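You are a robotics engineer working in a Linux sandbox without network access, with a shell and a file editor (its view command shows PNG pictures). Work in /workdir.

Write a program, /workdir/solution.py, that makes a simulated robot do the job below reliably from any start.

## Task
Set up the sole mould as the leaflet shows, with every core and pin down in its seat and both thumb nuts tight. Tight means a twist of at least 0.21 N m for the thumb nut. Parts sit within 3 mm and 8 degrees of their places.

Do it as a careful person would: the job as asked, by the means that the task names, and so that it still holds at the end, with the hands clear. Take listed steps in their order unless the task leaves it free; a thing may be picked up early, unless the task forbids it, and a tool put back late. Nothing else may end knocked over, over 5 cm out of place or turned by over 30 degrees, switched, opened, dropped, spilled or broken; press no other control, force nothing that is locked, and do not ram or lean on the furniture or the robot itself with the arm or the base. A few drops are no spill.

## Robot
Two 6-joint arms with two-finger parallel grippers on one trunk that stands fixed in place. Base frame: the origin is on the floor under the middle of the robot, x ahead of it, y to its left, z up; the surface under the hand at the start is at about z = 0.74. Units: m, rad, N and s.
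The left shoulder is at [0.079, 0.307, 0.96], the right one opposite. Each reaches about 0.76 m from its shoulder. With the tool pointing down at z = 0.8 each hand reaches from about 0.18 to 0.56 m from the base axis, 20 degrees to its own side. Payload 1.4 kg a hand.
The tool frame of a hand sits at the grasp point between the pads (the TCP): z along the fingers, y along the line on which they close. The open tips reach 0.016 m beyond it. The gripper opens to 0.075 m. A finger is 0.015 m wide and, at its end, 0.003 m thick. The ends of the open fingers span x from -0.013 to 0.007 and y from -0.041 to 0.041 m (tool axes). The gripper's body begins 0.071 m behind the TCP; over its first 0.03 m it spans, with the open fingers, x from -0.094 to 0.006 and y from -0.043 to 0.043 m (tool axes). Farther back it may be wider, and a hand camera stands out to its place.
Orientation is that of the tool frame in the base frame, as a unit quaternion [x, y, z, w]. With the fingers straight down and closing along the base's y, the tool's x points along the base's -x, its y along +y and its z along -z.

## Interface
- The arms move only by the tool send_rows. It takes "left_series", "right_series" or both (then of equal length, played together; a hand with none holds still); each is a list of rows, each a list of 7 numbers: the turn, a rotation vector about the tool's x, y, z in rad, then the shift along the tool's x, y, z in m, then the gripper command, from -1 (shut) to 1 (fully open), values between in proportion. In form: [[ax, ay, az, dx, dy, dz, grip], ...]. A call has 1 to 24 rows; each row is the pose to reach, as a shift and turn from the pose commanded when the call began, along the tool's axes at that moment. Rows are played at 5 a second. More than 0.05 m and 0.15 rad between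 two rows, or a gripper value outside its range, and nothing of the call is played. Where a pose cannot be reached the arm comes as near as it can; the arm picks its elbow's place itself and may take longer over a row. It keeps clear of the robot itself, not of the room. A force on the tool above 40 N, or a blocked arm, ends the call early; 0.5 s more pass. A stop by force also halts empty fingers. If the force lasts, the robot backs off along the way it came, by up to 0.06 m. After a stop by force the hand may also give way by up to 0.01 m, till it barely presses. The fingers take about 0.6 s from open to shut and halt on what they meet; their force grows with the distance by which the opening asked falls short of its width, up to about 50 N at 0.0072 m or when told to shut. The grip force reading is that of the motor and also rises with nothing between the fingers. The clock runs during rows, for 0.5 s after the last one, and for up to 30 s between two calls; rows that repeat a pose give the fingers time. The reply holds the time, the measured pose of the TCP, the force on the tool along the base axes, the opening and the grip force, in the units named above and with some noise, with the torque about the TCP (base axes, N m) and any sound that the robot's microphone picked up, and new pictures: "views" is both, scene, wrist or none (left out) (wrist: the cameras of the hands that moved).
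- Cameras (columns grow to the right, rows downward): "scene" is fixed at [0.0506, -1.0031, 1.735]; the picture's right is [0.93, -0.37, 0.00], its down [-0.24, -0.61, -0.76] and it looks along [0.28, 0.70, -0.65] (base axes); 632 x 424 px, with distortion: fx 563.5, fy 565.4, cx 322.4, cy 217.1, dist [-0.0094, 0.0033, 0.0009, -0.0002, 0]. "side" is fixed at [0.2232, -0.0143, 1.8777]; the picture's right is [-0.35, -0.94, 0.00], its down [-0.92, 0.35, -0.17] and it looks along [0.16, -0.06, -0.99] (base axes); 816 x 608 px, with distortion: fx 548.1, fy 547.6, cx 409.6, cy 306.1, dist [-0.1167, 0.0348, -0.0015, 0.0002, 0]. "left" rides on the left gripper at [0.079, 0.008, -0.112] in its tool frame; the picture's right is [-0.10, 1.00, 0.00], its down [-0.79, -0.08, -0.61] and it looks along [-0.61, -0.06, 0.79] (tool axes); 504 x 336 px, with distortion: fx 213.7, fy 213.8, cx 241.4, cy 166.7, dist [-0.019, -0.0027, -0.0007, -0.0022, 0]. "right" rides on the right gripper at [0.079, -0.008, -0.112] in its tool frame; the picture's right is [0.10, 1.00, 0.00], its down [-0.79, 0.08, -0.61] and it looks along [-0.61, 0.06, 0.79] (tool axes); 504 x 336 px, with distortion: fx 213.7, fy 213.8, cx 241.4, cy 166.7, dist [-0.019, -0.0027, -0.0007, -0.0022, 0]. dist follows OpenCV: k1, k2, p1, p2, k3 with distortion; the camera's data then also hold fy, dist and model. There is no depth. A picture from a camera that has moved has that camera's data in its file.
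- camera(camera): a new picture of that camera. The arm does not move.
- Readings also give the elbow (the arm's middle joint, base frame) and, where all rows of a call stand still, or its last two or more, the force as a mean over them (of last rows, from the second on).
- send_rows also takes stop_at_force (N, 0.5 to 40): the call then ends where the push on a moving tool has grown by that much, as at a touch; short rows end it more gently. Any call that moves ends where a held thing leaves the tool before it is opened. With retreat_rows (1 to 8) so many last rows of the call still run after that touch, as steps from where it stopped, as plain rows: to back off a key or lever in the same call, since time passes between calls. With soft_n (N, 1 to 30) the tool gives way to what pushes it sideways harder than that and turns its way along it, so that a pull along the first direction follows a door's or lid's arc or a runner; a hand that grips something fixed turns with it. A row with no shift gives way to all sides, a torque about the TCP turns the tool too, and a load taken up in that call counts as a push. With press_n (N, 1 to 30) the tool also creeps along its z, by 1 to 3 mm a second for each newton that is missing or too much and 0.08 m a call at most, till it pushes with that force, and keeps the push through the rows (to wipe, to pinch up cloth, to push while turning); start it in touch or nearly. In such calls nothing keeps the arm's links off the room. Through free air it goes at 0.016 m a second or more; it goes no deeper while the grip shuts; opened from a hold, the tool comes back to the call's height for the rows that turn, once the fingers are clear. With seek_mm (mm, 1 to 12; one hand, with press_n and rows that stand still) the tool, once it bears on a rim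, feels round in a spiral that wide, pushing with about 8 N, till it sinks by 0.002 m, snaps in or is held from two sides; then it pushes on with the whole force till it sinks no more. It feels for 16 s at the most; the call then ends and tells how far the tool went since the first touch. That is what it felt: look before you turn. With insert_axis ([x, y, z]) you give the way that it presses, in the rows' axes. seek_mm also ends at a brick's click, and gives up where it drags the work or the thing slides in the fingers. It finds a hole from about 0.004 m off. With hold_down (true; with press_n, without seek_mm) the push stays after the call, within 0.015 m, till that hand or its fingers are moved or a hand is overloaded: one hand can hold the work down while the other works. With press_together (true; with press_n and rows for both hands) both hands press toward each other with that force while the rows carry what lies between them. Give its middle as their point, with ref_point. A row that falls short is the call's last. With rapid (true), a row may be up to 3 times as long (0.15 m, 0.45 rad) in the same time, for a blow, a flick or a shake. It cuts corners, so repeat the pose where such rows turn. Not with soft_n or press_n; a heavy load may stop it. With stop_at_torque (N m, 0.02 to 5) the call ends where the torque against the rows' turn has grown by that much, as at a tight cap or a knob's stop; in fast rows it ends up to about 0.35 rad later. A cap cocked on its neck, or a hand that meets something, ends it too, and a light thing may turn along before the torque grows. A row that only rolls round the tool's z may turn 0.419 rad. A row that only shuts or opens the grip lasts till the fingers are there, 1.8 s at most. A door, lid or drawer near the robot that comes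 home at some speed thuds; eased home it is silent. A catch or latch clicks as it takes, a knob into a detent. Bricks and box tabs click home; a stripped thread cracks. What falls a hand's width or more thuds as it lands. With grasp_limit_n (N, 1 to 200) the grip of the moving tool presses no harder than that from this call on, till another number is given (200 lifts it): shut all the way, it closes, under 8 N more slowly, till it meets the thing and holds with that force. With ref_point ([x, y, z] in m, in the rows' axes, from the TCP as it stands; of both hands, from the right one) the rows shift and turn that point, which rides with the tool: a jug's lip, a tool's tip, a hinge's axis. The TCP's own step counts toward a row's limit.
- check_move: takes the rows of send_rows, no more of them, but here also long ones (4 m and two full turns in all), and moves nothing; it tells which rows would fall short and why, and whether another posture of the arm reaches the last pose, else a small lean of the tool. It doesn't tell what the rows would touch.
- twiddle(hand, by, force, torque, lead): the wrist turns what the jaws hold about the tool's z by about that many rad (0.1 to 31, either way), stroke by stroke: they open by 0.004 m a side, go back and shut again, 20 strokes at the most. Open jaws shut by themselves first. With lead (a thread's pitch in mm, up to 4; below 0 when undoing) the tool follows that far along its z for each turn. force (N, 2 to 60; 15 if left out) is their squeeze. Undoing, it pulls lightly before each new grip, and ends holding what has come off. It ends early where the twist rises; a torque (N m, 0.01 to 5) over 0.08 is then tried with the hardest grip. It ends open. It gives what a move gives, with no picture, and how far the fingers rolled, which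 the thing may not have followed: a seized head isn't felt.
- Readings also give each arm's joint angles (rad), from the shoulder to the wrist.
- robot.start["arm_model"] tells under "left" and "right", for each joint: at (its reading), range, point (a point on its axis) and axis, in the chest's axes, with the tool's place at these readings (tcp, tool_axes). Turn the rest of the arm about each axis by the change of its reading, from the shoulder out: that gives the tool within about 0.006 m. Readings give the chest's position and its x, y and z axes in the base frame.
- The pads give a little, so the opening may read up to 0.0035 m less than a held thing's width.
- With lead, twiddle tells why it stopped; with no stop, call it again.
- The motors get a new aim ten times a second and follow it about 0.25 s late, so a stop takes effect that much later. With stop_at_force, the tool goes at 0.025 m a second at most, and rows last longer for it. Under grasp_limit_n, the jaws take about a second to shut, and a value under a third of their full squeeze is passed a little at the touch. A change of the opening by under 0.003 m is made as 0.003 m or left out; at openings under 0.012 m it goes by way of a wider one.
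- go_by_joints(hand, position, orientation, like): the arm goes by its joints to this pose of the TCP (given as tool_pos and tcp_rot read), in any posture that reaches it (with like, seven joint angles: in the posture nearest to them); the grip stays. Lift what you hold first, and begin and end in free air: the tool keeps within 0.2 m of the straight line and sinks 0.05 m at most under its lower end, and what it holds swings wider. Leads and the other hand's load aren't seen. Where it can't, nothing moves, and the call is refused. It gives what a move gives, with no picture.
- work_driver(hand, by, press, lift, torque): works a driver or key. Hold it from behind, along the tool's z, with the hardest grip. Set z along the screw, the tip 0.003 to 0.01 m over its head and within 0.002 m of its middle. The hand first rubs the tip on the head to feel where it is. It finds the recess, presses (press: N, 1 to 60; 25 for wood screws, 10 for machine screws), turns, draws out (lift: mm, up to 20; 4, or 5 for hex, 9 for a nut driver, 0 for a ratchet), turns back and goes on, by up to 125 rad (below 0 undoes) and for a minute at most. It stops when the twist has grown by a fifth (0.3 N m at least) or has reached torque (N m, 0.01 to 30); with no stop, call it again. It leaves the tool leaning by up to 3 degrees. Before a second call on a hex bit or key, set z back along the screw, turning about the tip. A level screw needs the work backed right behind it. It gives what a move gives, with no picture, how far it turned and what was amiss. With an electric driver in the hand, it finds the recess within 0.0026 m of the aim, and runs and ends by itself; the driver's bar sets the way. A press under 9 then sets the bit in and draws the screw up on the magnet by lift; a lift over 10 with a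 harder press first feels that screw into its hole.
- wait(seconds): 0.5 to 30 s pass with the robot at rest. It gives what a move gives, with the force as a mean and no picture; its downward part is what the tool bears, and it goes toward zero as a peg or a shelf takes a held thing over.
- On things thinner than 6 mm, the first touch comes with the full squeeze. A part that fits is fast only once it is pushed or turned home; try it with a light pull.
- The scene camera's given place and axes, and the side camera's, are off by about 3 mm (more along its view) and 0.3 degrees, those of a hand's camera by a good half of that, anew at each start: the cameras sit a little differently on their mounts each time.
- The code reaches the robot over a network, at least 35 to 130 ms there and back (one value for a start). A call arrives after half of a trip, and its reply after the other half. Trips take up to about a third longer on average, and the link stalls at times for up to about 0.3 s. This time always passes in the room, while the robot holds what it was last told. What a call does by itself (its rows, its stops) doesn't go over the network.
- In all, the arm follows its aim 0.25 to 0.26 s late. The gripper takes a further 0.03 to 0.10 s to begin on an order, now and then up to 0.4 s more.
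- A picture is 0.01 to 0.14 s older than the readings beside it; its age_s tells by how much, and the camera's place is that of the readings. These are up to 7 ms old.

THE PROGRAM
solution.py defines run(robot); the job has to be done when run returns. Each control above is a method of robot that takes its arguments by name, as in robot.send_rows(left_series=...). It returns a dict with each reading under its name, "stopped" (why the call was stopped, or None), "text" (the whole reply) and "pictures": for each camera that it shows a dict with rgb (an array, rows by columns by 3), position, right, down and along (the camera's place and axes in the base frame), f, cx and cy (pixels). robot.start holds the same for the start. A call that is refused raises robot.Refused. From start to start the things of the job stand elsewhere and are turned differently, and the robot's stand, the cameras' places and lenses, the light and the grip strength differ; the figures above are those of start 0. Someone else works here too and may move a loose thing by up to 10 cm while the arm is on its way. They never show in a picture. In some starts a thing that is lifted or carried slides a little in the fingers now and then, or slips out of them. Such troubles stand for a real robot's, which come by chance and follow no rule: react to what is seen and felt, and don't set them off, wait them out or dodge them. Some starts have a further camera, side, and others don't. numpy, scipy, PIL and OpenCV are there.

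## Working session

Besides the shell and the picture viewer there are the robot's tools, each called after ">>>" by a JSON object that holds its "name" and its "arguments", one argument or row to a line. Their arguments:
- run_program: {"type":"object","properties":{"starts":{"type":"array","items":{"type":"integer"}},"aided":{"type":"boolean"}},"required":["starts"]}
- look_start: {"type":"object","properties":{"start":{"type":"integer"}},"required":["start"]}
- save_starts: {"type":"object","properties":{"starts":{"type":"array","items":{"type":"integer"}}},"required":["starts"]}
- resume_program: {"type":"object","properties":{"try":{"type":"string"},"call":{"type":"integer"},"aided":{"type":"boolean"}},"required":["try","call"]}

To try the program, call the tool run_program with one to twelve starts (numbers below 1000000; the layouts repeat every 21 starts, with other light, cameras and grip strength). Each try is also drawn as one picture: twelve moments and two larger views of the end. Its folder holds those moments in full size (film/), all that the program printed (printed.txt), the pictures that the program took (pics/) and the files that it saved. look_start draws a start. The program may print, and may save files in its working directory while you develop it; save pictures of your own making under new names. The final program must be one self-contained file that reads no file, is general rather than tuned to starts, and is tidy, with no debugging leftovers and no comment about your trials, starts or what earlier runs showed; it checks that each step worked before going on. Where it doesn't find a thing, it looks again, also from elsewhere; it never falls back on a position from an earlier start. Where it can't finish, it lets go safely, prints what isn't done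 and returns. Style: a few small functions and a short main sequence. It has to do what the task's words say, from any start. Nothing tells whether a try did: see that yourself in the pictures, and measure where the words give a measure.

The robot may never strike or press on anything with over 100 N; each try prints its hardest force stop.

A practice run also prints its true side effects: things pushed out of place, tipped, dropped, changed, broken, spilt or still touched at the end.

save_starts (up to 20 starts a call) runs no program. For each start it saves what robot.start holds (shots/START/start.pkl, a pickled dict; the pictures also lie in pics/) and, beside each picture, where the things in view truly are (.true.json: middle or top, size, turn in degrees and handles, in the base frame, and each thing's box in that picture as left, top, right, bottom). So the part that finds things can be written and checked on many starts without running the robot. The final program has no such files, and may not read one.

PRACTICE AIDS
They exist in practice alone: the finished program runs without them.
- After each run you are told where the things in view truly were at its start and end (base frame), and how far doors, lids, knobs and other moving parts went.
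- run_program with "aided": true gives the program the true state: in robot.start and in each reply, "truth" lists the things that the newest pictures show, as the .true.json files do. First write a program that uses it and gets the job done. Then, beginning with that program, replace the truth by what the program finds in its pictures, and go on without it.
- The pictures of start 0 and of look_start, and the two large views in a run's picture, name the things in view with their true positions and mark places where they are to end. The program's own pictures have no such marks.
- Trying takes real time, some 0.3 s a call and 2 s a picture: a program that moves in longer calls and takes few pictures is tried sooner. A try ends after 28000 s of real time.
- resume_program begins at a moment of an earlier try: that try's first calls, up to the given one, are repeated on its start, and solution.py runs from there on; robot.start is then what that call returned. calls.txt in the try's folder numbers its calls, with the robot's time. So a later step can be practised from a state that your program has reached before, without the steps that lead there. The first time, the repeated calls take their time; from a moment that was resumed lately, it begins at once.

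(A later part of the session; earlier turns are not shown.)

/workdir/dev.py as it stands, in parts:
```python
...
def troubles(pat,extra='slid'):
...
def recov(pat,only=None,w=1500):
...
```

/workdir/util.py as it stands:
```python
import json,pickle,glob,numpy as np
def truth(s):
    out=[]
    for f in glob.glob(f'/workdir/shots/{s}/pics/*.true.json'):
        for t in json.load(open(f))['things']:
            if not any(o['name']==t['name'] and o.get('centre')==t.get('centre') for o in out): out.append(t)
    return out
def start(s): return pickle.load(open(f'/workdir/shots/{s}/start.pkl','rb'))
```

```bash
cd /workdir; cat src/vision.py
```

```text
# ---------------------------------------------------------------- pictures

CELL = 0.0025
GRID = np.stack(np.meshgrid(0.12 + np.arange(336) * CELL, -0.72 + np.arange(576) * CELL, indexing="ij"), -1)


class View:
    """A picture with its lens, the pose of its camera and the pixels that the hand blocks."""

    def __init__(self, picture):
        self.rgb = cv2.GaussianBlur(np.float32(picture["rgb"]), (0, 0), 0.6)
        self.soft = cv2.GaussianBlur(self.rgb, (0, 0), 1.5)
        self.f = np.array([picture["f"], picture.get("fy", picture["f"])])
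        self.c = np.array([picture["cx"], picture["cy"]])
        self.dist = np.array(picture.get("dist", np.zeros(5)), float)
        axes = np.array([picture["right"], picture["down"], picture["along"]]).T
        self.T = pose(picture["position"], Rotation.from_matrix(axes).as_matrix())
        self.blocked = np.zeros(self.rgb.shape[:2], np.uint8)

    def project(self, points):
        local = apply(inv(self.T), points)
        xy = local[..., :2] / np.maximum(local[..., 2:], np.linalg.norm(local[..., :2], axis=-1, keepdims=True) / 2 + 1e-6)
        x, y = xy[..., 0], xy[..., 1]
        r2 = x * x + y * y
        k1, k2, p1, p2, k3 = self.dist
        radial = 1 + r2 * (k1 + r2 * (k2 + r2 * k3))
        u = x * radial + 2 * p1 * x * y + p2 * (r2 + 2 * x * x)
        v = y * radial + p1 * (r2 + 2 * y * y) + 2 * p2 * x * y
        return np.stack([u, v], -1) * self.f + self.c

    def cover(self, layers, T):
        """The pixels that a part covers."""
        mask = np.zeros_like(self.blocked)
        for layer in layers:
            for z in np.linspace(layer.bottom, layer.top, 9 * (layer.top > layer.bottom)):
                polygons = [np.int32(self.project(apply(T, lifted(line, z))) * 8) for line in layer.outlines]
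                cv2.fillPoly(mask, polygons, 1, shift=3)
        return mask

    def edges(self, layers, T, floor=0.0):
        """The edges of a part that this view would show, in the base frame."""
        found = []
        for layer in layers:
            if layer.ink != UNSEEN:
                edges = layer.contour(T, self.T[:3, 3])
                edges, others = edges[edges[:, 2] > floor], [other for other in layers if other is not layer]
                if layer.rim_only(T):
                    others = [other for other in others if (other.upper(T) - layer.upper(T)) * T[2, 2] > 0]
                found.append(self.outside(edges, self.cover(others, T)) if others else edges)
        return np.vstack(found)

    def outside(self, edges, cover):
        """The edges that aren't hidden; the cover tells for each pixel up to which height they are."""
        return edges[lookup(cover, self.project(edges[:, :3]), 0) < edges[:, 2]]


def lookup(image, pixels, outside=1):
    u, v = np.rint(pixels[..., 0]).astype(int), np.rint(pixels[..., 1]).astype(int)
    inside = (u >= 3) & (v >= 3) & (u < image.shape[1] - 3) & (v < image.shape[0] - 3)
    return np.where(inside, image[v * inside, u * inside], outside)


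def grown(mask, pixels):
    return cv2.dilate(mask, cv2.getStructuringElement(cv2.MORPH_ELLIPSE, (2 * pixels + 1,) * 2))


def edge_pixels(view, edges):
    """Pixel, outward normal and length in pixels of each edge."""
    at = view.project(edges[:, :3])
    step = (view.project(edges[:, :3] + edges[:, 3:6] * 0.1) - at) * 10
    length = np.linalg.norm(step, axis=1) + 1e-9
    normal = step[:, ::-1] * [1, -1] / length[:, None]
    out = view.project(edges[:, :3] + edges[:, 6:9] * 1e-4) - at
    return at, normal * np.sign((normal * out).sum(1))[:, None], np.minimum(length, 4)


def find_edges(view, at, normal, ink, reach):
    """Offset along each normal to where the ink falls off most, and how clear that edge is."""
    offsets = np.arange(-reach - 1.5, reach + 1.6, 0.5)
    line = np.float32(at[:, None] + normal[:, None] * offsets[:, None])
    colours = cv2.remap(view.rgb, line, None, cv2.INTER_CUBIC, borderMode=cv2.BORDER_REPLICATE)
    level = (colours * ink[:, None]).sum(2)
    fall = level[:, :-4] - level[:, 4:]
    clear = fall / (colours.mean(2)[:, 2:-2] + 25)
    peak = (fall[:, 1:-1] >= fall[:, :-2]) & (fall[:, 1:-1] > fall[:, 2:]) & (lookup(view.blocked, line[:, 3:-3]) == 0)
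    offsets, clear = offsets[3:-3], np.where(peak, clear[:, 1:-1], 0)
    best = np.argmax(clear / (1 + (offsets / reach) ** 2), 1)
    rows = np.arange(len(at))
    a, b, c = (fall[rows, best + k] for k in range(3))
    shift = np.clip(0.25 * (a - c) / np.minimum(a - 2 * b + c, -1e-6), -0.25, 0.25)
    return offsets[best] + shift, np.clip((clear[rows, best] - 0.03) / 0.09, 0, 1)


@dataclass
class Fit:
    """How edges have to move to lie on a picture."""
    motion: np.ndarray      # shift and turn about the centre of the fit
    info: np.ndarray        # how firmly the picture tells that motion
    share: float = 0.0      # the part of the edges in view that matches
    length: float = 0.0     # pixels of edge in view


def fit_edges(view, edges, centre, spread, reaches=(6, 4, 3, 2, 2), guess=None):
    """Moves the edges onto the picture. The columns of spread are the motions to be expected."""
    x = np.r_[np.zeros(spread.shape[1]) if guess is None else guess, 0]
    fit = Fit(np.zeros(6), np.zeros((6, 6)))
    for reach in reaches:
        now = moved(edges, twist(spread @ x[:-1], centre))
        now = now[lookup(view.blocked, view.project(now[:, :3])) == 0]
        if len(now) < 5:
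            return Fit(np.zeros(6), np.zeros((6, 6)))
        at, normal, size = edge_pixels(view, now)
        offset, clear = find_edges(view, at, normal, now[:, 9:], reach)
        slope = ((view.project(now[:, :3] + np.eye(3)[:, None] * 1e-5) - at) * normal).sum(2).T * 1e5
        blur = np.full(len(at), 0.25)  # the last unknown: all edges seem to lie a little farther out or in
        J = np.c_[slope, np.cross(now[:, :3] - centre, slope), blur]
        A, dx = np.c_[J[:, :6] @ spread, blur], 0 * x
        for width in (reach, reach / 2, reach / 4):
            weight = size * clear / (1 + ((offset - A @ dx) / width) ** 2) ** 2
            dx = np.linalg.solve(A.T * weight @ A + np.eye(len(x)), A.T @ (weight * offset) - x)
        x[:-1] += dx[:-1]
        match = (clear > 0.2) / (1 + (offset - A @ dx) ** 4 / 0.4)
        H = J.T * weight @ J
        info = H[:6, :6] - np.outer(H[6, :6], H[6, :6]) / (H[6, 6] + 1)
        fit = Fit(spread @ x[:-1], info, size @ match / size.sum(), size.sum())
    return fit


def search_edges(view, edges, centre, spread, tries=4000):
    """Like fit_edges, from farther off: many motions are scored and the best ones refined."""
    at, normal, _ = edge_pixels(view, edges)
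    near = np.flatnonzero(np.all(np.abs(at - view.c) < view.c + 20, 1))
    if len(near) < 5:
        return Fit(np.zeros(6), np.zeros((6, 6)))
    near = near[::len(near) // 150 + 1]
    guesses = np.random.default_rng(0).uniform(-2, 2, (tries, spread.shape[1]))
    motions = guesses @ spread.T
    points = np.einsum("kij,nj->kni", Rotation.from_rotvec(motions[:, 3:]).as_matrix(), edges[near, :3] - centre)
    at = view.project(points + centre + motions[:, None, :3])
    inner, outer = (cv2.remap(view.soft, np.float32(at + k * normal[near]), None, cv2.INTER_LINEAR) for k in (-2, 2))
    fall = ((inner - outer) * edges[near, 9:]).sum(2) / ((inner + outer).mean(2) / 2 + 25)
    score = (np.clip(fall, -0.05, 0.15) * (lookup(view.blocked, at) == 0)).sum(1)
    fits = [fit_edges(view, edges, centre, spread, guess=guesses[k]) for k in np.argsort(-score)[:max(tries // 500, 1)]]
    return max(fits, key=lambda fit: fit.share ** 2 * fit.length)


def laid_flat(view, z):
    """The colour that a picture shows at a height over each cell of the table, and the cells that it shows."""
    at = view.project(np.dstack([GRID, np.full(GRID.shape[:2], z)]))
    colours = cv2.GaussianBlur(cv2.remap(view.rgb, np.float32(at), None, cv2.INTER_LINEAR), (0, 0), 1.0)
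    return colours, grown(np.uint8(lookup(view.blocked, at)), 2) == 0


def shows_table(view):
    colours = laid_flat(view, TABLE)[0]
    return colours[..., 1] > 1.12 * colours[..., 0] + 3


def ink_slopes(view, ink, z):
    """For each cell the way that an ink falls off, as a complex number."""
    colours, shown = laid_flat(view, z)
    dx, dy = np.gradient(colours @ np.float32(ink))
    slope = -(dx + 1j * dy) / (colours.mean(2) + 25) * shown
    return np.complex64(slope / (np.abs(slope) + 0.04))


def likely_poses(view, layers, z, allowed, count=5):
    """The poses, over the whole table, at which the outline of a part that stands at this height shows best."""
    edges = np.vstack([moved(layer.rim, flat(z=z + layer.top)) for layer in layers])
    inks = {tuple(ink) for ink in edges[:, 9:]} - {UNSEEN}
    spectra = {ink: fft.fft2(ink_slopes(view, ink, np.median(edges[:, 2]))) for ink in inks}
    place, out = edges[:, 0] + 1j * edges[:, 1], (edges[:, 6] + 1j * edges[:, 7]) * np.linalg.norm(edges[:, 3:6], axis=1)
    yaws = np.linspace(0, 2 * np.pi, 4 * int(np.abs(place).max() / CELL / 2 + 3), endpoint=False)
    scores = []
    for turn in np.exp(1j * yaws):
        cells = np.rint(place * turn / CELL)
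        total = 0
        for ink, spectrum in spectra.items():
            pattern, own = np.zeros_like(spectrum), np.all(edges[:, 9:] == ink, 1)
            np.add.at(pattern, (cells[own].real.astype(int), cells[own].imag.astype(int)), out[own] * turn)
            total = total + spectrum * fft.fft2(pattern).conj()
        scores.append(fft.ifft2(total).real * allowed)
    scores, poses = np.array(scores), []
    for _ in range(count):
        k, i, j = np.unravel_index(np.argmax(scores), scores.shape)
        poses.append(flat(*GRID[i, j], z, yaws[k]))
        alike = np.cos(yaws - yaws[k]) > (0.8 if np.ptp(np.abs(place[:16])) > 1e-4 else -2)
        scores[alike, max(i - 5, 0):i + 6, max(j - 5, 0):j + 6] = 0
    return poses


def settle(view, kind, T, floor, shifts=()):
    """The pose near T at which a part shows best, and how well. It may be higher or lower by about one of the shifts."""
    spread, found = np.diag([0.0006, 0.0006, 0.0015, 0.012, 0.012, 0.01]), []
    for shift in (0, *shifts):
        start = pose(UP * shift) @ T
        fit = fit_edges(view, view.edges(kind.layers, start, floor), start[:3, 3], spread, (3, 2, 2))
        found.append((twist(fit.motion, start[:3, 3]) @ start, fit.share - 0.2 * (shift != 0)))
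    return max(found, key=lambda match: match[1])


def triangulate(views, layers, T):
    """The pose near T, at any height and leaning any way, at which a part fits several pictures."""
    spread = np.diag(np.repeat([0.006, 0.25], 3))
    for reach in (8, 8, 6, 6, 4, 4, 3, 2):
        fits = [fit_edges(view, view.edges(layers, T), T[:3, 3], spread, (reach,)) for view in views]
        info = sum(fit.info for fit in fits) + np.linalg.inv(spread) ** 2
        T = twist(np.linalg.solve(info, sum(fit.info @ fit.motion for fit in fits)), T[:3, 3]) @ T
    return T


FINGER = np.array([[-45.5, 0, -45], [-17.7, 0, 0.4], [-4.45, 0, 15.1], [5.9, 0, 15.25], [6.95, 2.3, 14.75],
                   [7.1, 7.1, -12.55], [7.35, 21.95, -49], [7, 27, -64], [-60, 27, -75], [-70, 0, -75]]) / 1000


def finger_edges(opening):
    """The edges of the fingers that their own camera shows, in the tool frame."""
    rows = []
    for side in (1, -1):
        corners = (FINGER + [0, opening / 2, 0]) * [1, side, 1]
        outward = [[0, -side, 0]] * 3 + [UP] + [[0, side, 0]] * 2
        for a, b, out, count in zip(corners, corners[1:], outward, (12, 6, 3, 2, 10, 16)):
            rows += [np.r_[a + (b - a) * (k + 0.5) / count, (b - a) / count, out, DARK] for k in range(count)]
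    return np.array(rows)


def hand_mask(view, tool, opening):
    """The pixels that a hand covers in its own camera."""
    mask = np.zeros_like(view.blocked)
    finger = FINGER + [0, opening / 2, 0]
    body = np.array([[0.007, opening / 2 + 0.027, -0.06], [0, 0.05, -0.073], [-0.06, 0.06, -0.075], [0, 0.05, -0.11]])
    pieces = finger[1:6], finger[[0, 1, 5, 6, 7, 8, 9]], np.vstack([body, body * [1, -1, 1]])
    for points, side in product(pieces, (1, -1)):
        pixels = view.project(apply(tool, points * [1, side, 1]))
        cv2.fillConvexPoly(mask, cv2.convexHull(np.int32(np.rint(pixels))), 1)
    return grown(mask, 2)


def true_mount(view, given, opening):
    """Where a camera truly sits on its hand, from the fingers in its picture."""
    view.T = given
    view.blocked[int(0.69 * len(view.blocked)):] = 1
    spread = np.diag(np.repeat([0.002, 0.003], 3))
    fit = fit_edges(view, finger_edges(opening), given[:3, 3], spread, (14, 10, 6, 3, 2, 2))
    return inv(twist(fit.motion, given[:3, 3])) @ given if fit.share > 0.4 else given
```

```bash
cd /workdir; cat src/world.py
```

```text
# ---------------------------------------------------------------- what lies where

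FLOORS = TABLE + np.array([0, RACK.layers[0].top, PLATE_TOP])
TURNS = np.arange(0, 360, 15) * DEG
PLANAR = np.eye(6)[:, [0, 1, 5]]
SCATTER = np.diag(np.repeat([0.0006, 0.002], 3) ** 2)
ARM_DOUBT = np.r_[7, 10, 10, [30] * 3, [12] * 12, 7, 7, 2, 6, 6, [0.7] * 3, [2] * 3, [1] * 6, [0.6] * 3, [2] * 3] / 1000


@dataclass(eq=False)
class Thing:
    """A part or its seat, placed relative to a parent: the plate, the rack, an arm, or None for the table."""
    name: str
    kind: Kind
    parent: object = None
    local: np.ndarray = None
    hole: object = None         # its seat in the rack
    slots: np.ndarray = None    # its unknowns in the filter
    handled: bool = False       # it has been touched, so it may have fallen
    trail: tuple = ()           # where it has been lost since it was last picked up, the latest place first

    @property
    def known(self):
        return self.local is not None and getattr(self.parent, "known", True)

    @property
    def carrier(self):
        return self.parent or self

    @property
    def T(self):
        return self.local if self.parent is None else self.parent.T @ self.local

    @property
    def place(self):
        return self.T[:3, 3]

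    @property
    def body(self):
        """Points on both rims of its main layer."""
        layer = self.kind.layers[0]
        return apply(self.T, np.vstack([lifted(layer.outlines[0], z) for z in (layer.bottom, layer.top)]))

    def lose(self, shift=0):
        self.trail, self.parent, self.local = (self.place + shift, *self.trail), None, None

    def losses_at(self, place):
        return sum(np.linalg.norm(place - lost) < 0.01 for lost in self.trail)


def list_seats(plate, rack):
    """The seats on the plate, in the leaflet's order."""
    def seat(name, kind, x, y, sunk, racked=None):
        hole = racked and Thing(name, kind, rack, flat(*np.divide(racked, 1000), 0.006))
        return Thing(name, kind, plate, flat(x / 1000, y / 1000, PLATE_TOP - sunk), hole)

    def handed(kind, side):
        return kind if side > 0 else kind.mirrored()

    sides = (("left", -1), ("right", 1))
    return [
        *(seat(f"{name} heel core", HEEL, s * SOLE_X, -53.7, HEEL.depth) for name, s in sides),
        *(seat(f"{name} toe core", handed(TOE, s), s * SOLE_X, 53, TOE.depth) for name, s in sides),
        *(seat(f"{name} size stamp", STAMP, s * SOLE_X, -18.2, STAMP.depth, (20 * s, -62)) for name, s in sides),
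        *(seat(f"{which} strap pin of the {name} sole", PIN, s * SOLE_X + 20 * k, 7.8, PIN.depth, (20 * k, 2 + 20 * s))
          for (name, s), (which, k) in product(sides, sides)),
        seat("sprue bush", BUSH, 0, -24.1, BUSH.depth, (0, 64)),
        *(seat(f"{name} ring", handed(RING, s), s * SOLE_X, 0, 0) for name, s in sides),
        *(seat(f"{name} thumb nut", NUT, s * SOLE_X, STUD_Y, NUT.depth - STUD_TOP) for name, s in sides)]


class World:
    """The things, and one Kalman filter over their places on the table and the errors of both arms."""

    def __init__(self, robot):
        self.robot = robot
        self.plate, self.rack = Thing("plate", PLATE), Thing("pin rack", RACK)
        self.seats = list_seats(self.plate, self.rack)
        self.parts = [replace(seat.hole, hole=seat.hole) if seat.hole else Thing(seat.name, seat.kind) for seat in self.seats]
        self.things = [self.plate, self.rack, *self.parts]
        self.arms = [Arm(self, hand, np.arange(len(ARM_DOUBT)) + k * len(ARM_DOUBT)) for k, hand in enumerate(SIDE)]
        for k, thing in enumerate(self.things):
            thing.slots = 2 * len(ARM_DOUBT) + 3 * k + np.arange(3)
        self.P = np.diag(np.r_[ARM_DOUBT, ARM_DOUBT, np.zeros(3 * len(self.things))] ** 2)

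    def blur(self, slots, keep, noise):
        self.P[slots] *= keep
        self.P[:, slots] *= keep
        self.P[np.ix_(slots, slots)] += noise

    def put(self, thing, T, doubt=0.005):
        """Notes that a thing lies free, about there."""
        thing.parent, thing.local = None, T
        self.blur(thing.slots, 0, np.diag([doubt, doubt, 0 if thing.kind.round and abs(T[2, 2]) > 0.9 else doubt * 5]) ** 2)

    def known(self):
        return [thing for thing in self.things if thing.known]

    def floor(self, point):
        """The height of the plate, the rack or the table at a point."""
        for thing in (self.plate, self.rack):
            slab = thing.kind.layers[0]
            if thing.known and np.all(np.abs(apply(inv(thing.T), point)[:2]) < slab.outlines[0].max(0)):
                return TABLE + slab.top
        return TABLE

    def members(self, thing):
        return [part for part in self.parts if part.parent is thing]

    def layers(self, thing):
        """The layers of a thing and of what stands in it."""
        return thing.kind.layers + [layer.shifted(part.local[:3, 3]) for part in self.members(thing) for layer in part.kind.layers]

    def edges(self, view, thing, covers):
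        """The edges of a thing and of what stands in it, without those that other things may hide."""
        found = []
        for member in self.known():
            if thing in (member, member.parent):
                others = [mask for other, mask in covers.items() if other not in (member, member.parent)]
                edges = view.edges(member.kind.layers, member.T, self.floor(member.place) * (member is not thing))
                found.append(view.outside(edges, np.max([0 * view.blocked, *others], 0)))
        return np.vstack(found)

    def covers(self, view):
        """For each thing the pixels that it covers, filled with the height up to which it may hide others."""
        return {thing: grown(view.cover(thing.kind.layers, thing.T), 2) * np.float32(thing.body[:, 2].max() + 0.0035)
                for thing in self.known()}

    def relation(self, arm, thing, scatter=1 / 16):
        """How the filter's unknowns move a thing as a hand sees it, and the spread of that motion."""
        tool, A = arm.model(arm.q, arm.play)
        H = np.zeros((6, len(self.P)))
        H[:, arm.slots], H[:, thing.slots] = -lever(thing.place - tool[:3, 3]) @ A, PLANAR
        rest = H[:, arm.slots[-6:]]
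        return H, H @ self.P @ H.T + rest @ SCATTER @ rest.T * scatter

    def correct(self, dx):
        for arm in self.arms:
            arm.errors += dx[arm.slots]
        for thing in self.known():
            if thing.parent is None:
                thing.local = twist(PLANAR @ dx[thing.slots], thing.place) @ thing.local

    def learn(self, arm, thing, fit):
        """Takes in where a hand's camera has shown a thing."""
        info, dx = fit.info / 4, np.zeros(len(self.P))
        in_tool = inv(arm.T) @ twist(fit.motion, thing.place) @ thing.T
        surprise = fit.motion @ np.linalg.solve(np.eye(6) + info @ self.relation(arm, thing)[1], info) @ fit.motion
        if surprise > 30 and thing is self.plate:
            self.blur(arm.slots[-6:], 1, SCATTER * 9)
        elif surprise > 30:
            self.put(thing, thing.T)
        note("learn", thing=thing.name, surprise=surprise, share=fit.share, length=fit.length, motion=fit.motion)  # dev
        for _ in range(2):
            H, S = self.relation(arm, thing)
            gain = self.P @ H.T @ np.linalg.solve(np.eye(6) + info @ S, info)
            step = gain @ (difference(arm.T @ in_tool, thing.T) + H @ dx) - dx
            self.correct(step)
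            dx += step
        drop = gain @ H @ self.P
        self.P -= (drop + drop.T) / 2

    def sight(self, arm, view, thing, covers):
        """Looks for a thing where it should be, and learns from it. Tells whether it is there."""
        edges, S = self.edges(view, thing, covers), self.relation(arm, thing)[1]
        at, _, size = edge_pixels(view, edges)
        enough = np.clip(0.45 * size.sum(), 40, 200)
        if size @ (lookup(view.blocked, at) == 0) < enough:
            return False
        fit = fit_edges(view, edges, thing.place, 2 * np.linalg.cholesky(S))
        if fit.share < thing.kind.match or S[3, 3] > 0.01 ** 2:
            wider = np.linalg.cholesky(self.relation(arm, thing, 16)[1])
            fit = max(fit, search_edges(view, edges, thing.place, wider), key=lambda f: f.share ** 2 * f.length)
        if fit.share < thing.kind.match or fit.length < 0.8 * enough:
            note("miss", thing=thing.name, share=fit.share, length=fit.length)  # dev
            return False
        self.learn(arm, thing, fit)
        view.T = arm.T @ arm.mount
        return True

    def seek(self, arm, view, thing):
        """Searches a whole picture for a thing that stands on the table, and notes its place if it is there."""
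        before = thing.local
        for T in self.detect(view, thing, arm.tilt_doubt(), 0.45)[:5]:
            self.put(thing, T, 0.01)
            if self.twin_odds(view, thing) < 0.91 and self.sight(arm, view, thing, self.covers(view)):
                note("sought", thing=thing.name, T=thing.T)  # dev
                return
            thing.local = before

    def look(self, arm):
        """Takes a picture with a hand and learns from it. Gives the view and the things that it confirms.
        The rack slides at a touch, so it is sought at once where it is missed."""
        view, rack = arm.picture(), self.rack
        covers, eye = self.covers(view), view.T[:3, 3]
        near = [thing for thing in self.known()
                if thing.parent is None and covers[thing].any() and np.linalg.norm(thing.place - eye) < 0.5]
        seen = [thing for thing in near if self.sight(arm, view, thing, covers)]
        if rack in near and rack not in seen and not lookup(view.blocked, view.project(rack.place)):
            self.seek(arm, view, rack)
        note("look", hand=arm.hand, tool=arm.T, cam=view.T, opening=arm.opening, seen=[t.name for t in seen], held=arm.held and arm.held.name, things={t.name: t.T for t in self.known()}, q=arm.q, aim=arm.aim)  # dev
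        return view, seen

    def heights(self, without=()):
        """How high the things stand over each cell of the table, with a margin round them."""
        top = np.full(GRID.shape[:2], TABLE, np.float32)
        for thing in set(self.known()) - set(without):
            for layer in thing.kind.layers:
                rims = [apply(thing.T, lifted(line, layer.top)) for line in layer.outlines]
                cells = [np.int32((rim[:, :2] - GRID[0, 0]) / CELL * 8)[:, ::-1] for rim in rims]
                top = np.maximum(top, cv2.fillPoly(0 * top, cells, float(rims[0][:, 2].max()), shift=3))
        return grown(top, 1)

    def outlines(self, view):
        """The pixels on the outlines of the known things."""
        lines = [np.int32(view.project(apply(thing.T, lifted(line, layer.top))) * 8)
                 for thing in self.known() for layer in thing.kind.layers for line in layer.outlines]
        return cv2.polylines(0 * view.blocked, lines, True, 1, 3, shift=3)

    def detect(self, view, thing, tilt, within):
        """Searches a whole picture for a thing. Gives the poses that match it, the best first."""
        heights, eye, kind, layers = self.heights([thing, *self.members(thing)]), view.T[:3, 3], thing.kind, self.layers(thing)
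        near = np.hypot(np.linalg.norm(GRID - eye[:2], axis=2), eye[2] - TABLE) < within
        floors, enough, guesses = FLOORS[:1], kind.match + 0.16, []
        if thing.handled:
            near &= cv2.blur(np.float32(shows_table(view) | (heights > TABLE + 0.001)), (25, 25)) > 0.4
            floors, enough, guesses = FLOORS, kind.match - 0.15, fallen_poses(view, kind, heights, near)
        guesses += [(z, T) for z in floors for T in likely_poses(view, layers, z, near & is_floor(heights, z))]
        found, taken, spread = [], self.outlines(view), np.diag([0.005, 0.005, 0.002 + tilt / 5, tilt, tilt, 0.15])
        for z, guess in guesses:
            score, length, T = match(view, layers, guess, spread, (z - 0.001) * kind.round, taken)
            T = pose(on_level(eye, T[:3, 3], guess[2, 3]), rot(UP * difference(T, guess)[5]) @ guess[:3, :3])
            if score > enough and is_floor(height_at(heights, apply(T, kind.middle)), z):
                found.append(((score - min(enough, kind.match)) * length, T))
                note("detect", thing=thing.name, T=T, score=score)  # dev
        return [T for _, T in sorted(found, key=lambda find: -find[0])]

    def twin_odds(self, view, thing):
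        """How well a picture shows the other foot's toe core or the rack turned round, compared with the thing as noted."""
        layers, spread = self.layers(thing), np.diag([0.004, 0.004, 0.002, 0.005, 0.005, 0.15])
        twins = [match(view, [layer.mirrored() for layer in layers], thing.T @ flat(yaw=turn * DEG), spread)[0] for turn in thing.kind.twins]
        return max(twins) / max(match(view, layers, thing.T, spread)[0], 0.1) if twins else 0


def height_at(heights, points):
    return lookup(heights, ((points[..., :2] - GRID[0, 0]) / CELL)[..., ::-1], TABLE)


def is_floor(heights, z):
    """Tells where the floor is at a level, with nothing higher than a ring on it."""
    return (heights > z - 0.001) & (heights < z + RING_TOP * (z != FLOORS[1]) + 0.0005)


def is_propped(heights, point):
    """Tells whether the middle of a leaning part can be at a point: not inside a thing, nor in mid-air."""
    return height_at(-grown(-heights, 3), point) + 0.003 < point[2] < height_at(heights, point) + 0.035


def on_level(eye, point, z):
    """Where the line of sight to a point meets a height."""
    return eye + (point - eye) * (z - eye[2]) / (point[2] - eye[2])


def fallen_poses(view, kind, heights, near):
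    """The floors and poses at which a part that has fallen, and may lie any way up, shows best."""
    head, eye, found = kind.layers[0], view.T[:3, 3], []
    rests = [(z, flat(yaw=yaw) @ kind.tilted(tilt * DEG)) for z in FLOORS
             for tilt in ((0, 40, 90, 180) if kind is BUSH and z > TABLE else (0, 90, 180))
             for yaw in (TURNS[::2] if tilt % 180 or not kind.round else [0])]
    blob = Layer([head.outlines[0] * 1.15], 0, 0, head.ink if head.walls else COOL)
    for spot, (z, rest) in product(likely_poses(view, [blob], TABLE + 0.025, near, 25 if kind.round else 6), rests):
        offset = apply(rest, kind.middle)
        centre = on_level(eye, spot[:3, 3], z + offset[2])
        if is_floor(height_at(heights, centre), z):
            T = pose(centre - offset) @ rest
            fit = search_edges(view, view.edges(kind.layers, T, z), centre, PLANAR * [0.004, 0.004, 0.12], 300)
            found.append(((fit.share - 0.4) * fit.length, z, twist(fit.motion, centre) @ T))
    return [find[1:] for find in sorted(found, key=lambda find: -find[0])[:30]]


def match(view, layers, T, spread, floor=0.0, taken=0):
    """Fits a part to a picture near a pose. Gives a score, the pixels of outline in view and the pose.
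    A part scores less where much of it is out of sight or lies on outlines that are taken."""
    depth = T[2, 3] - floor
    for reaches in ((6, 4, 3), (3, 2, 2)):
        edges = view.edges(layers, T, T[2, 3] - depth)
        fit = fit_edges(view, edges, T[:3, 3], spread, reaches)
        T = twist(fit.motion, T[:3, 3]) @ T
    at, _, size = edge_pixels(view, edges)
    own = size @ (lookup(view.blocked | taken, at) == 0)
    return fit.share * min(1.0, own / (0.6 * size.sum() + 1e-9)), fit.length, T
```

```bash
cd /workdir; cat src/arm.py src/plan.py src/log.py
```

```text
# ---------------------------------------------------------------- moving an arm

STIFFNESS = np.array([80, 80, 80, 10, 10, 10.0])
BAND = np.array([8.5, 14, 19, 21, 18, 14]) / 1000     # how far friction makes a joint trail its aim
BAND_PER_REACH = np.array([0, 0.04, 0, 0, 0, 0])
SAG = np.array([0, -4.5, -4, -1, 0, 0]) / 1000
BACKLASH = np.array([2, 0.5, 0.5, 1, 1.5, 1]) / 1000
KICK = np.array([2.15, 1.8, 2.0, 1.8, 1.65, 1.95])     # a short kick of so many bands just stirs a joint
KICK_GAIN = np.array([0.3, 0.5, 0.5, 0.25, 0.27, 0.33])
KICK_SCATTER = np.array([2.5, 5, 7, 3, 2, 1.5]) / 1000
WIDEST = 0.075


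class Arm:
    """An arm: its readings, the model of their errors, and its moves."""

    def __init__(self, world, hand, slots):
        self.world, self.robot, self.hand, self.slots = world, world.robot, hand, slots
        self.base = LINKS[0] * [1, SIDE[hand], 1]
        self.errors = np.r_[np.zeros(22), -10, np.zeros(6), -3, -1.5, -0.7, -1.3, -2.5, -1.3, np.zeros(6)] / 1000
        self.held = self.grasp = self.origin = None     # the part in the hand, its pose there, and where it came from
        self.jams = []                                  # tool poses at which something was in the way
        self.jaws, self.squeeze, self.play = WIDEST, 200, np.zeros(6)
        start = self.robot.start
        self.q = self.aim = joints_from_reading(hand, start["arm_model"][hand]["at"])
        self.opening = start[hand + "_grip_width"]
        view = View(start["pictures"][hand])
        self.given_mount = inv(forward(hand, self.q)) @ view.T
        self.mount = true_mount(view, self.given_mount, self.opening)

    def model(self, q, play=0):
        """The true pose of the tool at these readings, and how it depends on the errors: those of the joints,
        the stand and the tool, the play in the gears, and a rest that holds only near the present posture."""
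        x = self.errors
        by_joint = np.hstack([np.eye(6), np.diag(np.sin(q)), np.diag(np.cos(q))])
        q = q + by_joint @ x[:18] + play * x[29:35]
        T = forward(self.hand, q)
        J = jacobian(self.hand, q, T[:3, 3])
        A = np.hstack([J @ by_joint, lever(T[:3, 3] - self.base)[:, :5], np.kron(np.eye(2), T[:3, :3]), J * play, np.eye(6)])
        return twist(np.r_[x[18:23], 0], self.base) @ twist(x[35:], T[:3, 3]) @ T @ pose(x[23:26], rot(x[26:29])), A

    @property
    def T(self):
        return self.model(self.q, self.play)[0]

    @property
    def place(self):
        return self.T[:3, 3]

    def tilt_doubt(self):
        A = self.model(self.q)[1][3:5]
        return np.sqrt(np.max(A @ self.world.P[np.ix_(self.slots, self.slots)] @ A.T))

    def solve(self, T):
        """The readings at which the tool truly has this pose."""
        q = inverse(self.hand, T)
        for _ in range(3):
            q = inverse(self.hand, forward(self.hand, q) @ inv(self.model(q)[0]) @ T)
        return q

    def solve_near(self, T):
        """Like solve, but draws the pose toward the arm's base until it is within reach."""
        inward = (self.base - T[:3, 3]) * [1, 1, 0]
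        for share in np.arange(0, 0.3, 0.002):
            q = self.solve(pose(inward * share) @ T)
            if q[2] > Q_MIN[2] + 0.02:
                break
        return np.clip(q, Q_MIN, Q_MAX)

    def band(self, q):
        return BAND + BAND_PER_REACH * np.linalg.norm(forward(self.hand, q)[:2, 3] - self.base[:2])

    def take_reading(self, q):
        keep = np.exp(-np.linalg.norm(q - self.q) / 0.7)
        self.errors[35:] *= keep
        self.world.blur(self.slots[35:], keep, SCATTER * (1 - keep ** 2))
        self.q, self.play = q, np.clip((self.aim - self.rest(q)) / self.band(q), -1, 1)

    def take_reply(self, reply):
        self.take_reading(read_joints(self.hand, reply))
        self.opening = reply[self.hand + "_grip_width"]
        slack = jacobian(self.hand, self.q, self.place) * BACKLASH / 2
        self.world.blur(self.slots[35:], 1, slack @ slack.T)
        note("state", hand=self.hand, q=self.q, aim=self.aim, tool=self.T, rest=self.rest(self.q), held=self.held and self.held.name, opening=self.opening)  # dev

    def picture(self):
        view = View(self.robot.camera(camera=self.hand)["pictures"][self.hand])
        self.take_reading(inverse(self.hand, view.T @ inv(self.given_mount)))
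        view.T = self.T @ self.mount
        view.blocked = hand_mask(view, self.T, self.opening)
        return view

    def rest(self, q, push=0.0):
        """The aim at which the joints just bear the load at q, and push the tool down with some force."""
        tool = forward(self.hand, q)
        torque = -jacobian(self.hand, q, tool[:3, 3])[2] * push
        if self.held:
            torque += jacobian(self.hand, q, (tool @ self.held.local)[:3, 3])[2] * self.held.kind.mass * 9.81
        return q + SAG + torque / STIFFNESS

    def anchor(self):
        """Aims at where the arm stands, so that the commanded pose is known again."""
        self.aim = np.clip(self.q, Q_MIN, Q_MAX)
        T = forward(self.hand, self.aim)
        self.take_reply(self.robot.go_by_joints(hand=self.hand, position=T[:3, 3].tolist(),
                                                orientation=Rotation.from_matrix(T[:3, :3]).as_quat().tolist()))

    def send(self, aims):
        """Plays joint aims, one a row. Tells why the arm was stopped, if it was."""
        aims = np.clip(aims, Q_MIN - 0.02, Q_MAX)
        note("send", hand=self.hand, aims=aims, q=self.q)  # dev
        for first in range(0, len(aims), 24):
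            back = inv(forward(self.hand, self.aim))
            steps = [back @ forward(self.hand, q) for q in aims[first:first + 24]]
            rows = [[*rotvec(D[:3, :3]).tolist(), *D[:3, 3].tolist(), min(2 * float(self.jaws) / WIDEST - 1, 1)] for D in steps]
            reply = self.robot.send_rows(**{self.hand + "_series": rows}, rapid=True, grasp_limit_n=self.squeeze)
            self.aim = aims[first:first + 24][-1]
            self.take_reply(reply)
            stop = reply["stopped"] or ("out of reach" in reply["text"] and "out of reach")
            for arm in self.world.arms if stop else []:
                arm.anchor()
            if self.held and (self.opening < 0.004 or "left the tool" in reply["text"]):
                self.held.lose()
                self.held = None
                raise Trouble("it slipped out of the fingers")
            if stop:
                return stop
        return None

    def follow(self, path, push=0.0):
        """Goes through joint angles, with the aim ahead by what friction and load take.
        Friction alone can look like an obstacle, so only a second stop counts."""
        for _ in range(2):
            aims, way, last = [], np.zeros(6), self.q
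            for q in path:
                way, last = np.clip(way + (q - last) / 0.005, -1, 1), q
                aims.append(self.rest(q, push) + way * self.band(q))
            stop = self.send(aims + aims[-1:])
            if not stop:
                return
            path = path[np.argmin(np.linalg.norm(np.array(path) - self.q, axis=1)):]
            if np.abs(path[-1] - self.q).max() < 0.025:
                return
        raise Trouble(stop)

    def swing(self, goal):
        """Goes by the joints, without dipping under the lower end of the way."""
        ends = [forward(self.hand, q)[:3, 3] for q in (self.q, goal)]
        rows = max(np.abs(goal - self.q).max() / 0.16, np.linalg.norm(ends[1] - ends[0]) / 0.028)
        path = [self.q + (goal - self.q) * share for share in eased(rows)]
        for q in path:
            place = forward(self.hand, q)[:3, 3]
            q[1] += max(0, min(ends[0][2], ends[1][2]) - place[2]) / min(jacobian(self.hand, q, place)[2, 1], -0.2)
        self.follow(path)

    def glide(self, T, step=0.012, push=0.0):
        """Takes the tool to a pose along a straight line."""
        start = self.T
        motion = difference(T, start)
        rows = max(np.linalg.norm(motion[:3]) / step, np.linalg.norm(motion[3:]) / 0.15)
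        self.follow([self.solve_near(twist(motion * share, start[:3, 3]) @ start) for share in eased(rows)], push)

    def nudge(self, dq, extra):
        """Moves joints by less than their friction band, with a short kick."""
        rest, band = self.rest(self.q), np.sign(dq) * self.band(self.q)
        self.send([rest - 0.8 * band, rest + KICK * band + dq / KICK_GAIN + extra, rest - 0.8 * band, rest + dq / 2])

    def wiggle(self, T, push):
        """Presses toward a pose, with the joints rocking so that they don't stick."""
        q = self.solve(T)
        aim = self.rest(q, push) + np.clip((q - self.q) / 0.005, -1, 1) * self.band(q)
        rock = [BAND * [1, 0, 1, 1, 1, 1] * np.cos(k * np.pi / 2 + np.array([0, 0, 1.5, 1.5, 0, 1])) for k in range(8)]
        self.send([*(aim + np.array(rock)), aim])

    def set_jaws(self, opening, squeeze=200):
        self.jaws, self.squeeze = opening, squeeze
        self.send([self.rest(self.q)] * 4)


def eased(rows):
    """Shares of a way that starts and ends gently."""
    count = int(rows) + 3
    return 0.5 - 0.5 * np.cos(np.pi * np.arange(1, count + 1) / count)


# ---------------------------------------------------------------- choosing grips and viewpoints

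PAD = np.array([0.0005, 0, 0.008])
LEANS = np.r_[1:40:3, 40:47:1.5] * DEG
CARRY = TABLE + 0.1
HOVER = 0.005


@dataclass
class Carry:
    """A way to move a part with one grip."""
    cost: float = np.inf
    arm: Arm = None
    grip: tuple = None
    opening: float = WIDEST     # of the jaws as they come down
    hold: np.ndarray = None     # the pose of the tool on the part
    goal: Thing = None          # the seat that the part ends in


def heading_to(arm, place):
    return np.arctan2(*(place - arm.base)[1::-1])


def grip_frame(kind, grip):
    return flat(*grip[:2], (kind.tips + kind.layers[0].top) / 2, grip[2])


def hold_pose(kind, grip, lean, deep=1.0, up=UP):
    """The pose of the tool on a part, given which of the part's directions points up.
    On a part that has to be turned back the fingertips stay a little short."""
    frame, R = grip_frame(kind, grip), tool_turn(0, lean)
    x, _, z = up @ frame[:3, :3]
    under = (frame[2, 3] - kind.tips) * deep + (FINGER[1:5] @ R[2]).min()
    return frame @ pose(R=rot([0, np.arctan2(x, z), 0])) @ pose([-R[0] @ (PAD + UP * 0.0035 * (z < 0.5)), 0, -under], R)


@lru_cache
def hand_points(opening):
    """Points on the fingers, the gripper's body and the camera, in the tool frame."""
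    finger = np.vstack([np.linspace(a, b, 8) for a, b in zip(FINGER, np.roll(FINGER, -1, 0))]) + [0, opening / 2, 0]
    body = [(x, y, -0.069 - 0.22 * x * (y < 0.04)) for x, y in product(np.linspace(-0.094, 0.006, 8), np.linspace(0, 0.047, 5))]
    camera = list(product([0.06, 0.08, 0.109], np.linspace(0, 0.032, 5), [-0.086, -0.11, -0.135]))
    half = np.vstack([finger, body, camera])
    return np.vstack([half, half * [1, -1, 1]])


def is_clear(tool, heights, *openings):
    points = apply(tool, np.vstack([hand_points(opening) for opening in openings]))
    return np.all(points[:, 2] > height_at(heights, points) + 0.001)


def strain(arm, tool, heights, *openings, lift=0.0):
    """How awkward it is to reach a tool pose and to lift from there; infinite where the hand would touch something."""
    if leeway(inverse(arm.hand, pose((arm.base - tool[:3, 3]) * 0.04) @ tool)) < -0.02 or not is_clear(tool, heights, *openings):
        return np.inf
    room = leeway(arm.solve(pose(UP * lift) @ tool))
    jams = sum(np.linalg.norm(difference(tool, jam) / np.repeat([0.03, 0.3], 3)) < 1 for jam in arm.jams)
    return 0.05 / (room + 0.02) ** 2 + jams if room > 0.02 else np.inf


def slant(tool):
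    return ((np.arccos(-tool[2, 2]) + 0.2) / 0.6) ** 2 / 2


def setting_strain(arm, goal, hold, heights, width):
    return slant(goal.T @ hold) + strain(arm, goal.T @ hold, heights, width, width + 0.01, lift=min(goal.kind.depth, 0.02) + HOVER)


def turned(seat, turn):
    return replace(seat, local=seat.local @ flat(yaw=turn))


def carries(arm, start, goal, heights, lean, deep, slack):
    """The ways for an arm to take a part from a pose to a seat, with the fingers at one lean, so deep and so far open."""
    kind, up, takes = goal.kind, start[2, :3], []
    for grip in kind.grips:
        if abs(up[1] * np.cos(grip[2]) - up[0] * np.sin(grip[2])) < 0.55:
            hold, opening = hold_pose(kind, grip, lean, deep, up), min(grip[3] + slack, WIDEST)
            cost = strain(arm, start @ hold, heights, opening, grip[3])
            if cost < 3:
                takes.append(Carry(cost / 2 + slant(start @ hold) + 10 * (1 - deep), arm, grip, opening, hold))
    for rank, way in enumerate(sorted(takes, key=lambda way: way.cost)):
        for turn in TURNS if kind.round and rank < 2 else [0]:
            end, dislike = turned(goal, turn), (3 if kind is STAMP and up[2] > 0.99 else 0.05) * (turn != 0)
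            if abs((end.T @ way.hold)[2, 1]) < 0.1:
                yield replace(way, goal=end, cost=way.cost + dislike + setting_strain(arm, end, way.hold, heights, way.grip[3]))


def best_carry(world, start, goal, heights):
    """The least awkward way to take a part from a pose to a seat. The grip is shallow or cramped only if it has to be."""
    best, leans = Carry(), LEANS if start[2, 2] > 0.7 else np.r_[LEANS, -LEANS]
    for room in ((1.0, 0.018), (0.65, 0.018), (0.3, 0.018), (0.6, 0.008)):
        if best.cost > 8:
            ways = [way for arm, lean in product(world.arms, leans) for way in carries(arm, start, goal, heights, lean, *room)]
            best = min([best, *ways], key=lambda way: way.cost)
    return best


def clear_spot(world, heights):
    """A free place on the table in front of the plate, where both arms reach."""
    room = cv2.distanceTransform(np.uint8(heights < TABLE + 0.001), cv2.DIST_L2, 5) * CELL
    wish = [world.plate.place[0] - 0.225, 0]
    cost = np.linalg.norm(GRID - wish, axis=2) - 3 * np.minimum(room, 0.085)
    return GRID[np.unravel_index(np.argmin(cost), cost.shape)]


def stops(world, part, heights, stance):
    """Seats where a part may be left in a stance, to be taken up with another grip.
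    Over the table a hand can't lean far enough to change the stance, so the part is left to tip the last bit."""
    if part.hole and part.hole.known and stance == 0:
        return [part.hole]
    tilt = (90 * stance + 11 * (stance < stance_of(part.T))) * DEG
    yaws = TURNS[::3] if np.sin(tilt) > 0.1 else [0] if part.kind.round else TURNS[[0, 2, -2, 4, -4]]
    spot = flat(*clear_spot(world, heights), TABLE, yaw_of(world.plate.T))
    return [Thing(part.name, part.kind, None, spot @ flat(yaw=yaw) @ part.kind.tilted(tilt)) for yaw in yaws]


def plan_carry(world, part, seat, stance):
    """The next carry that brings a part from a stance toward its seat. One that has fallen over is first turned back;
    one that leans and can't be set upright is first laid down."""
    heights = world.heights([part])
    goals = stops(world, part, heights, stance - 1) if stance else [seat]

    def onward(start):
        return min((best_carry(world, start, goal, heights) for goal in goals), key=lambda way: way.cost)

    best = onward(part.T)
    for stop in stops(world, part, heights, stance) if best.cost > 4 + 4 * stance else []:
        first = best_carry(world, part.T, stop, heights)
        cost = 0.3 * first.cost + onward(stop.T).cost + 1 if first.arm else np.inf
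        if cost < best.cost:
            best = replace(first, cost=cost)
    return best if best.arm or stance or part.T[2, 2] > 0.95 else plan_carry(world, part, seat, 1)


def viewpoint(arm, point, distance, bearing):
    """Joint angles from which a hand's camera sees a point: from above, or else at a slant along a bearing.
    Where the arm falls short, the point is seen from farther off or at the picture's side."""
    found = [(np.inf, None)]
    wish = -UP if bearing is None else tool_turn(heading_to(arm, point) + bearing * DEG, 32 * DEG)[:, 2]
    for heading, lean, farther, aside in product(range(-150, 151, 15), range(-35, 45, 7), (1, 1.3, 1.7), (-0.6, 0, 0.6)):
        R, aim = tool_turn(heading * DEG, lean * DEG), arm.mount[:3, :3] @ [aside, -0.15, 1]
        tool = pose(point - R @ (aim * distance * farther + arm.mount[:3, 3]), R)
        tool[2, 3] = max(tool[2, 3], CARRY)
        q = inverse(arm.hand, tool)
        if leeway(q) > 0.12 and tool[0, 3] > 0.28 and tool[1, 3] * SIDE[arm.hand] > -0.15:
            found.append((0.05 * abs(q[5]) - wish @ R @ aim / np.linalg.norm(aim) + farther + 0.3 * abs(aside), q))
    return min(found, key=lambda view: view[0])[1]


import pickle
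import time as _time
_LOG = []


class Logged:
    def __init__(self, robot):
        self._r = robot
        self.start = robot.start
        self.Refused = robot.Refused
        self._f = open("log.pkl", "wb")
        self.count = 0
        self.note("start", {}, robot.start)

    def note(self, name, args, reply=None):
        pickle.dump((name, args, reply, self.count), self._f)
        self._f.flush()

    def __getattr__(self, name):
        fn = getattr(self._r, name)

        def call(**args):
            reply = fn(**args)
            self.count += 1
            self.note(name, args, reply)
            return reply
        return call


def logged(robot):
    _LOG.append(Logged(robot))
    return _LOG[-1]


def note(name, **args):
    if _LOG:
        _LOG[-1].note(name, args)
```

```bash
cd /workdir; python3 - <<'E'
exec(open('dev.py').read())
troubles('023')
recov('023_start92',w=4000)
E
```

```text
023_start84 | 380 SLID left ring 0.00>0.59 [-1 1 -3 7 31 11] | 380 left ring: it has shifted in the finger | 686 nut: the hand can't be lined up
023_start85 | 469 nut: the hand can't be lined up | 772 nut: it doesn't get tight
023_start86 | 47 heel: it slipped out of the finger 69 | 316 SLID right toe 0.00>0.82 [0 0 -3 -0 17 -1] | 316 right toe: it has shifted in the finger
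023_start87 | 67 heel: it is not where it was | 425 SLID right ring 0.00>0.53 [-0 -0 -6 -7 51 -4] | 425 right ring: it has shifted in the finger | 501 nut: it slipped out of the finger | 584 nut: the hand can't be lined up
023_start88
023_start89
023_start90
023_start91
023_start92 | 45 heel: it slipped out of the finger 93 | 244 heel: it is not where it was 413 | 569 heel: it is nowhere to be seen
023_start98 | 134 right toe: it is not where it was
023_start99 | 346 bush: it slipped out of the finger | 418 SLID right ring 0.00>0.68 [-0 -0 -2 -13 24 -9] | 418 right ring: it has shifted in the finger
023_start104
023_start92 |28 plan l25F|40 too|45 it slipped out o|51 FOUND  t0/0 [-1 -0 -0]|51 plan l25F|59 too|75 low|80 plan l1|88 too|93 it slipped out o|237 FOUND  t90/90 [-109 -6 0]|237 plan l109|244 not where it was|408 FOUND  t90/90 [-105 -15 0]|408 plan l-47|413 not where it was|569 nowhere to be se
```

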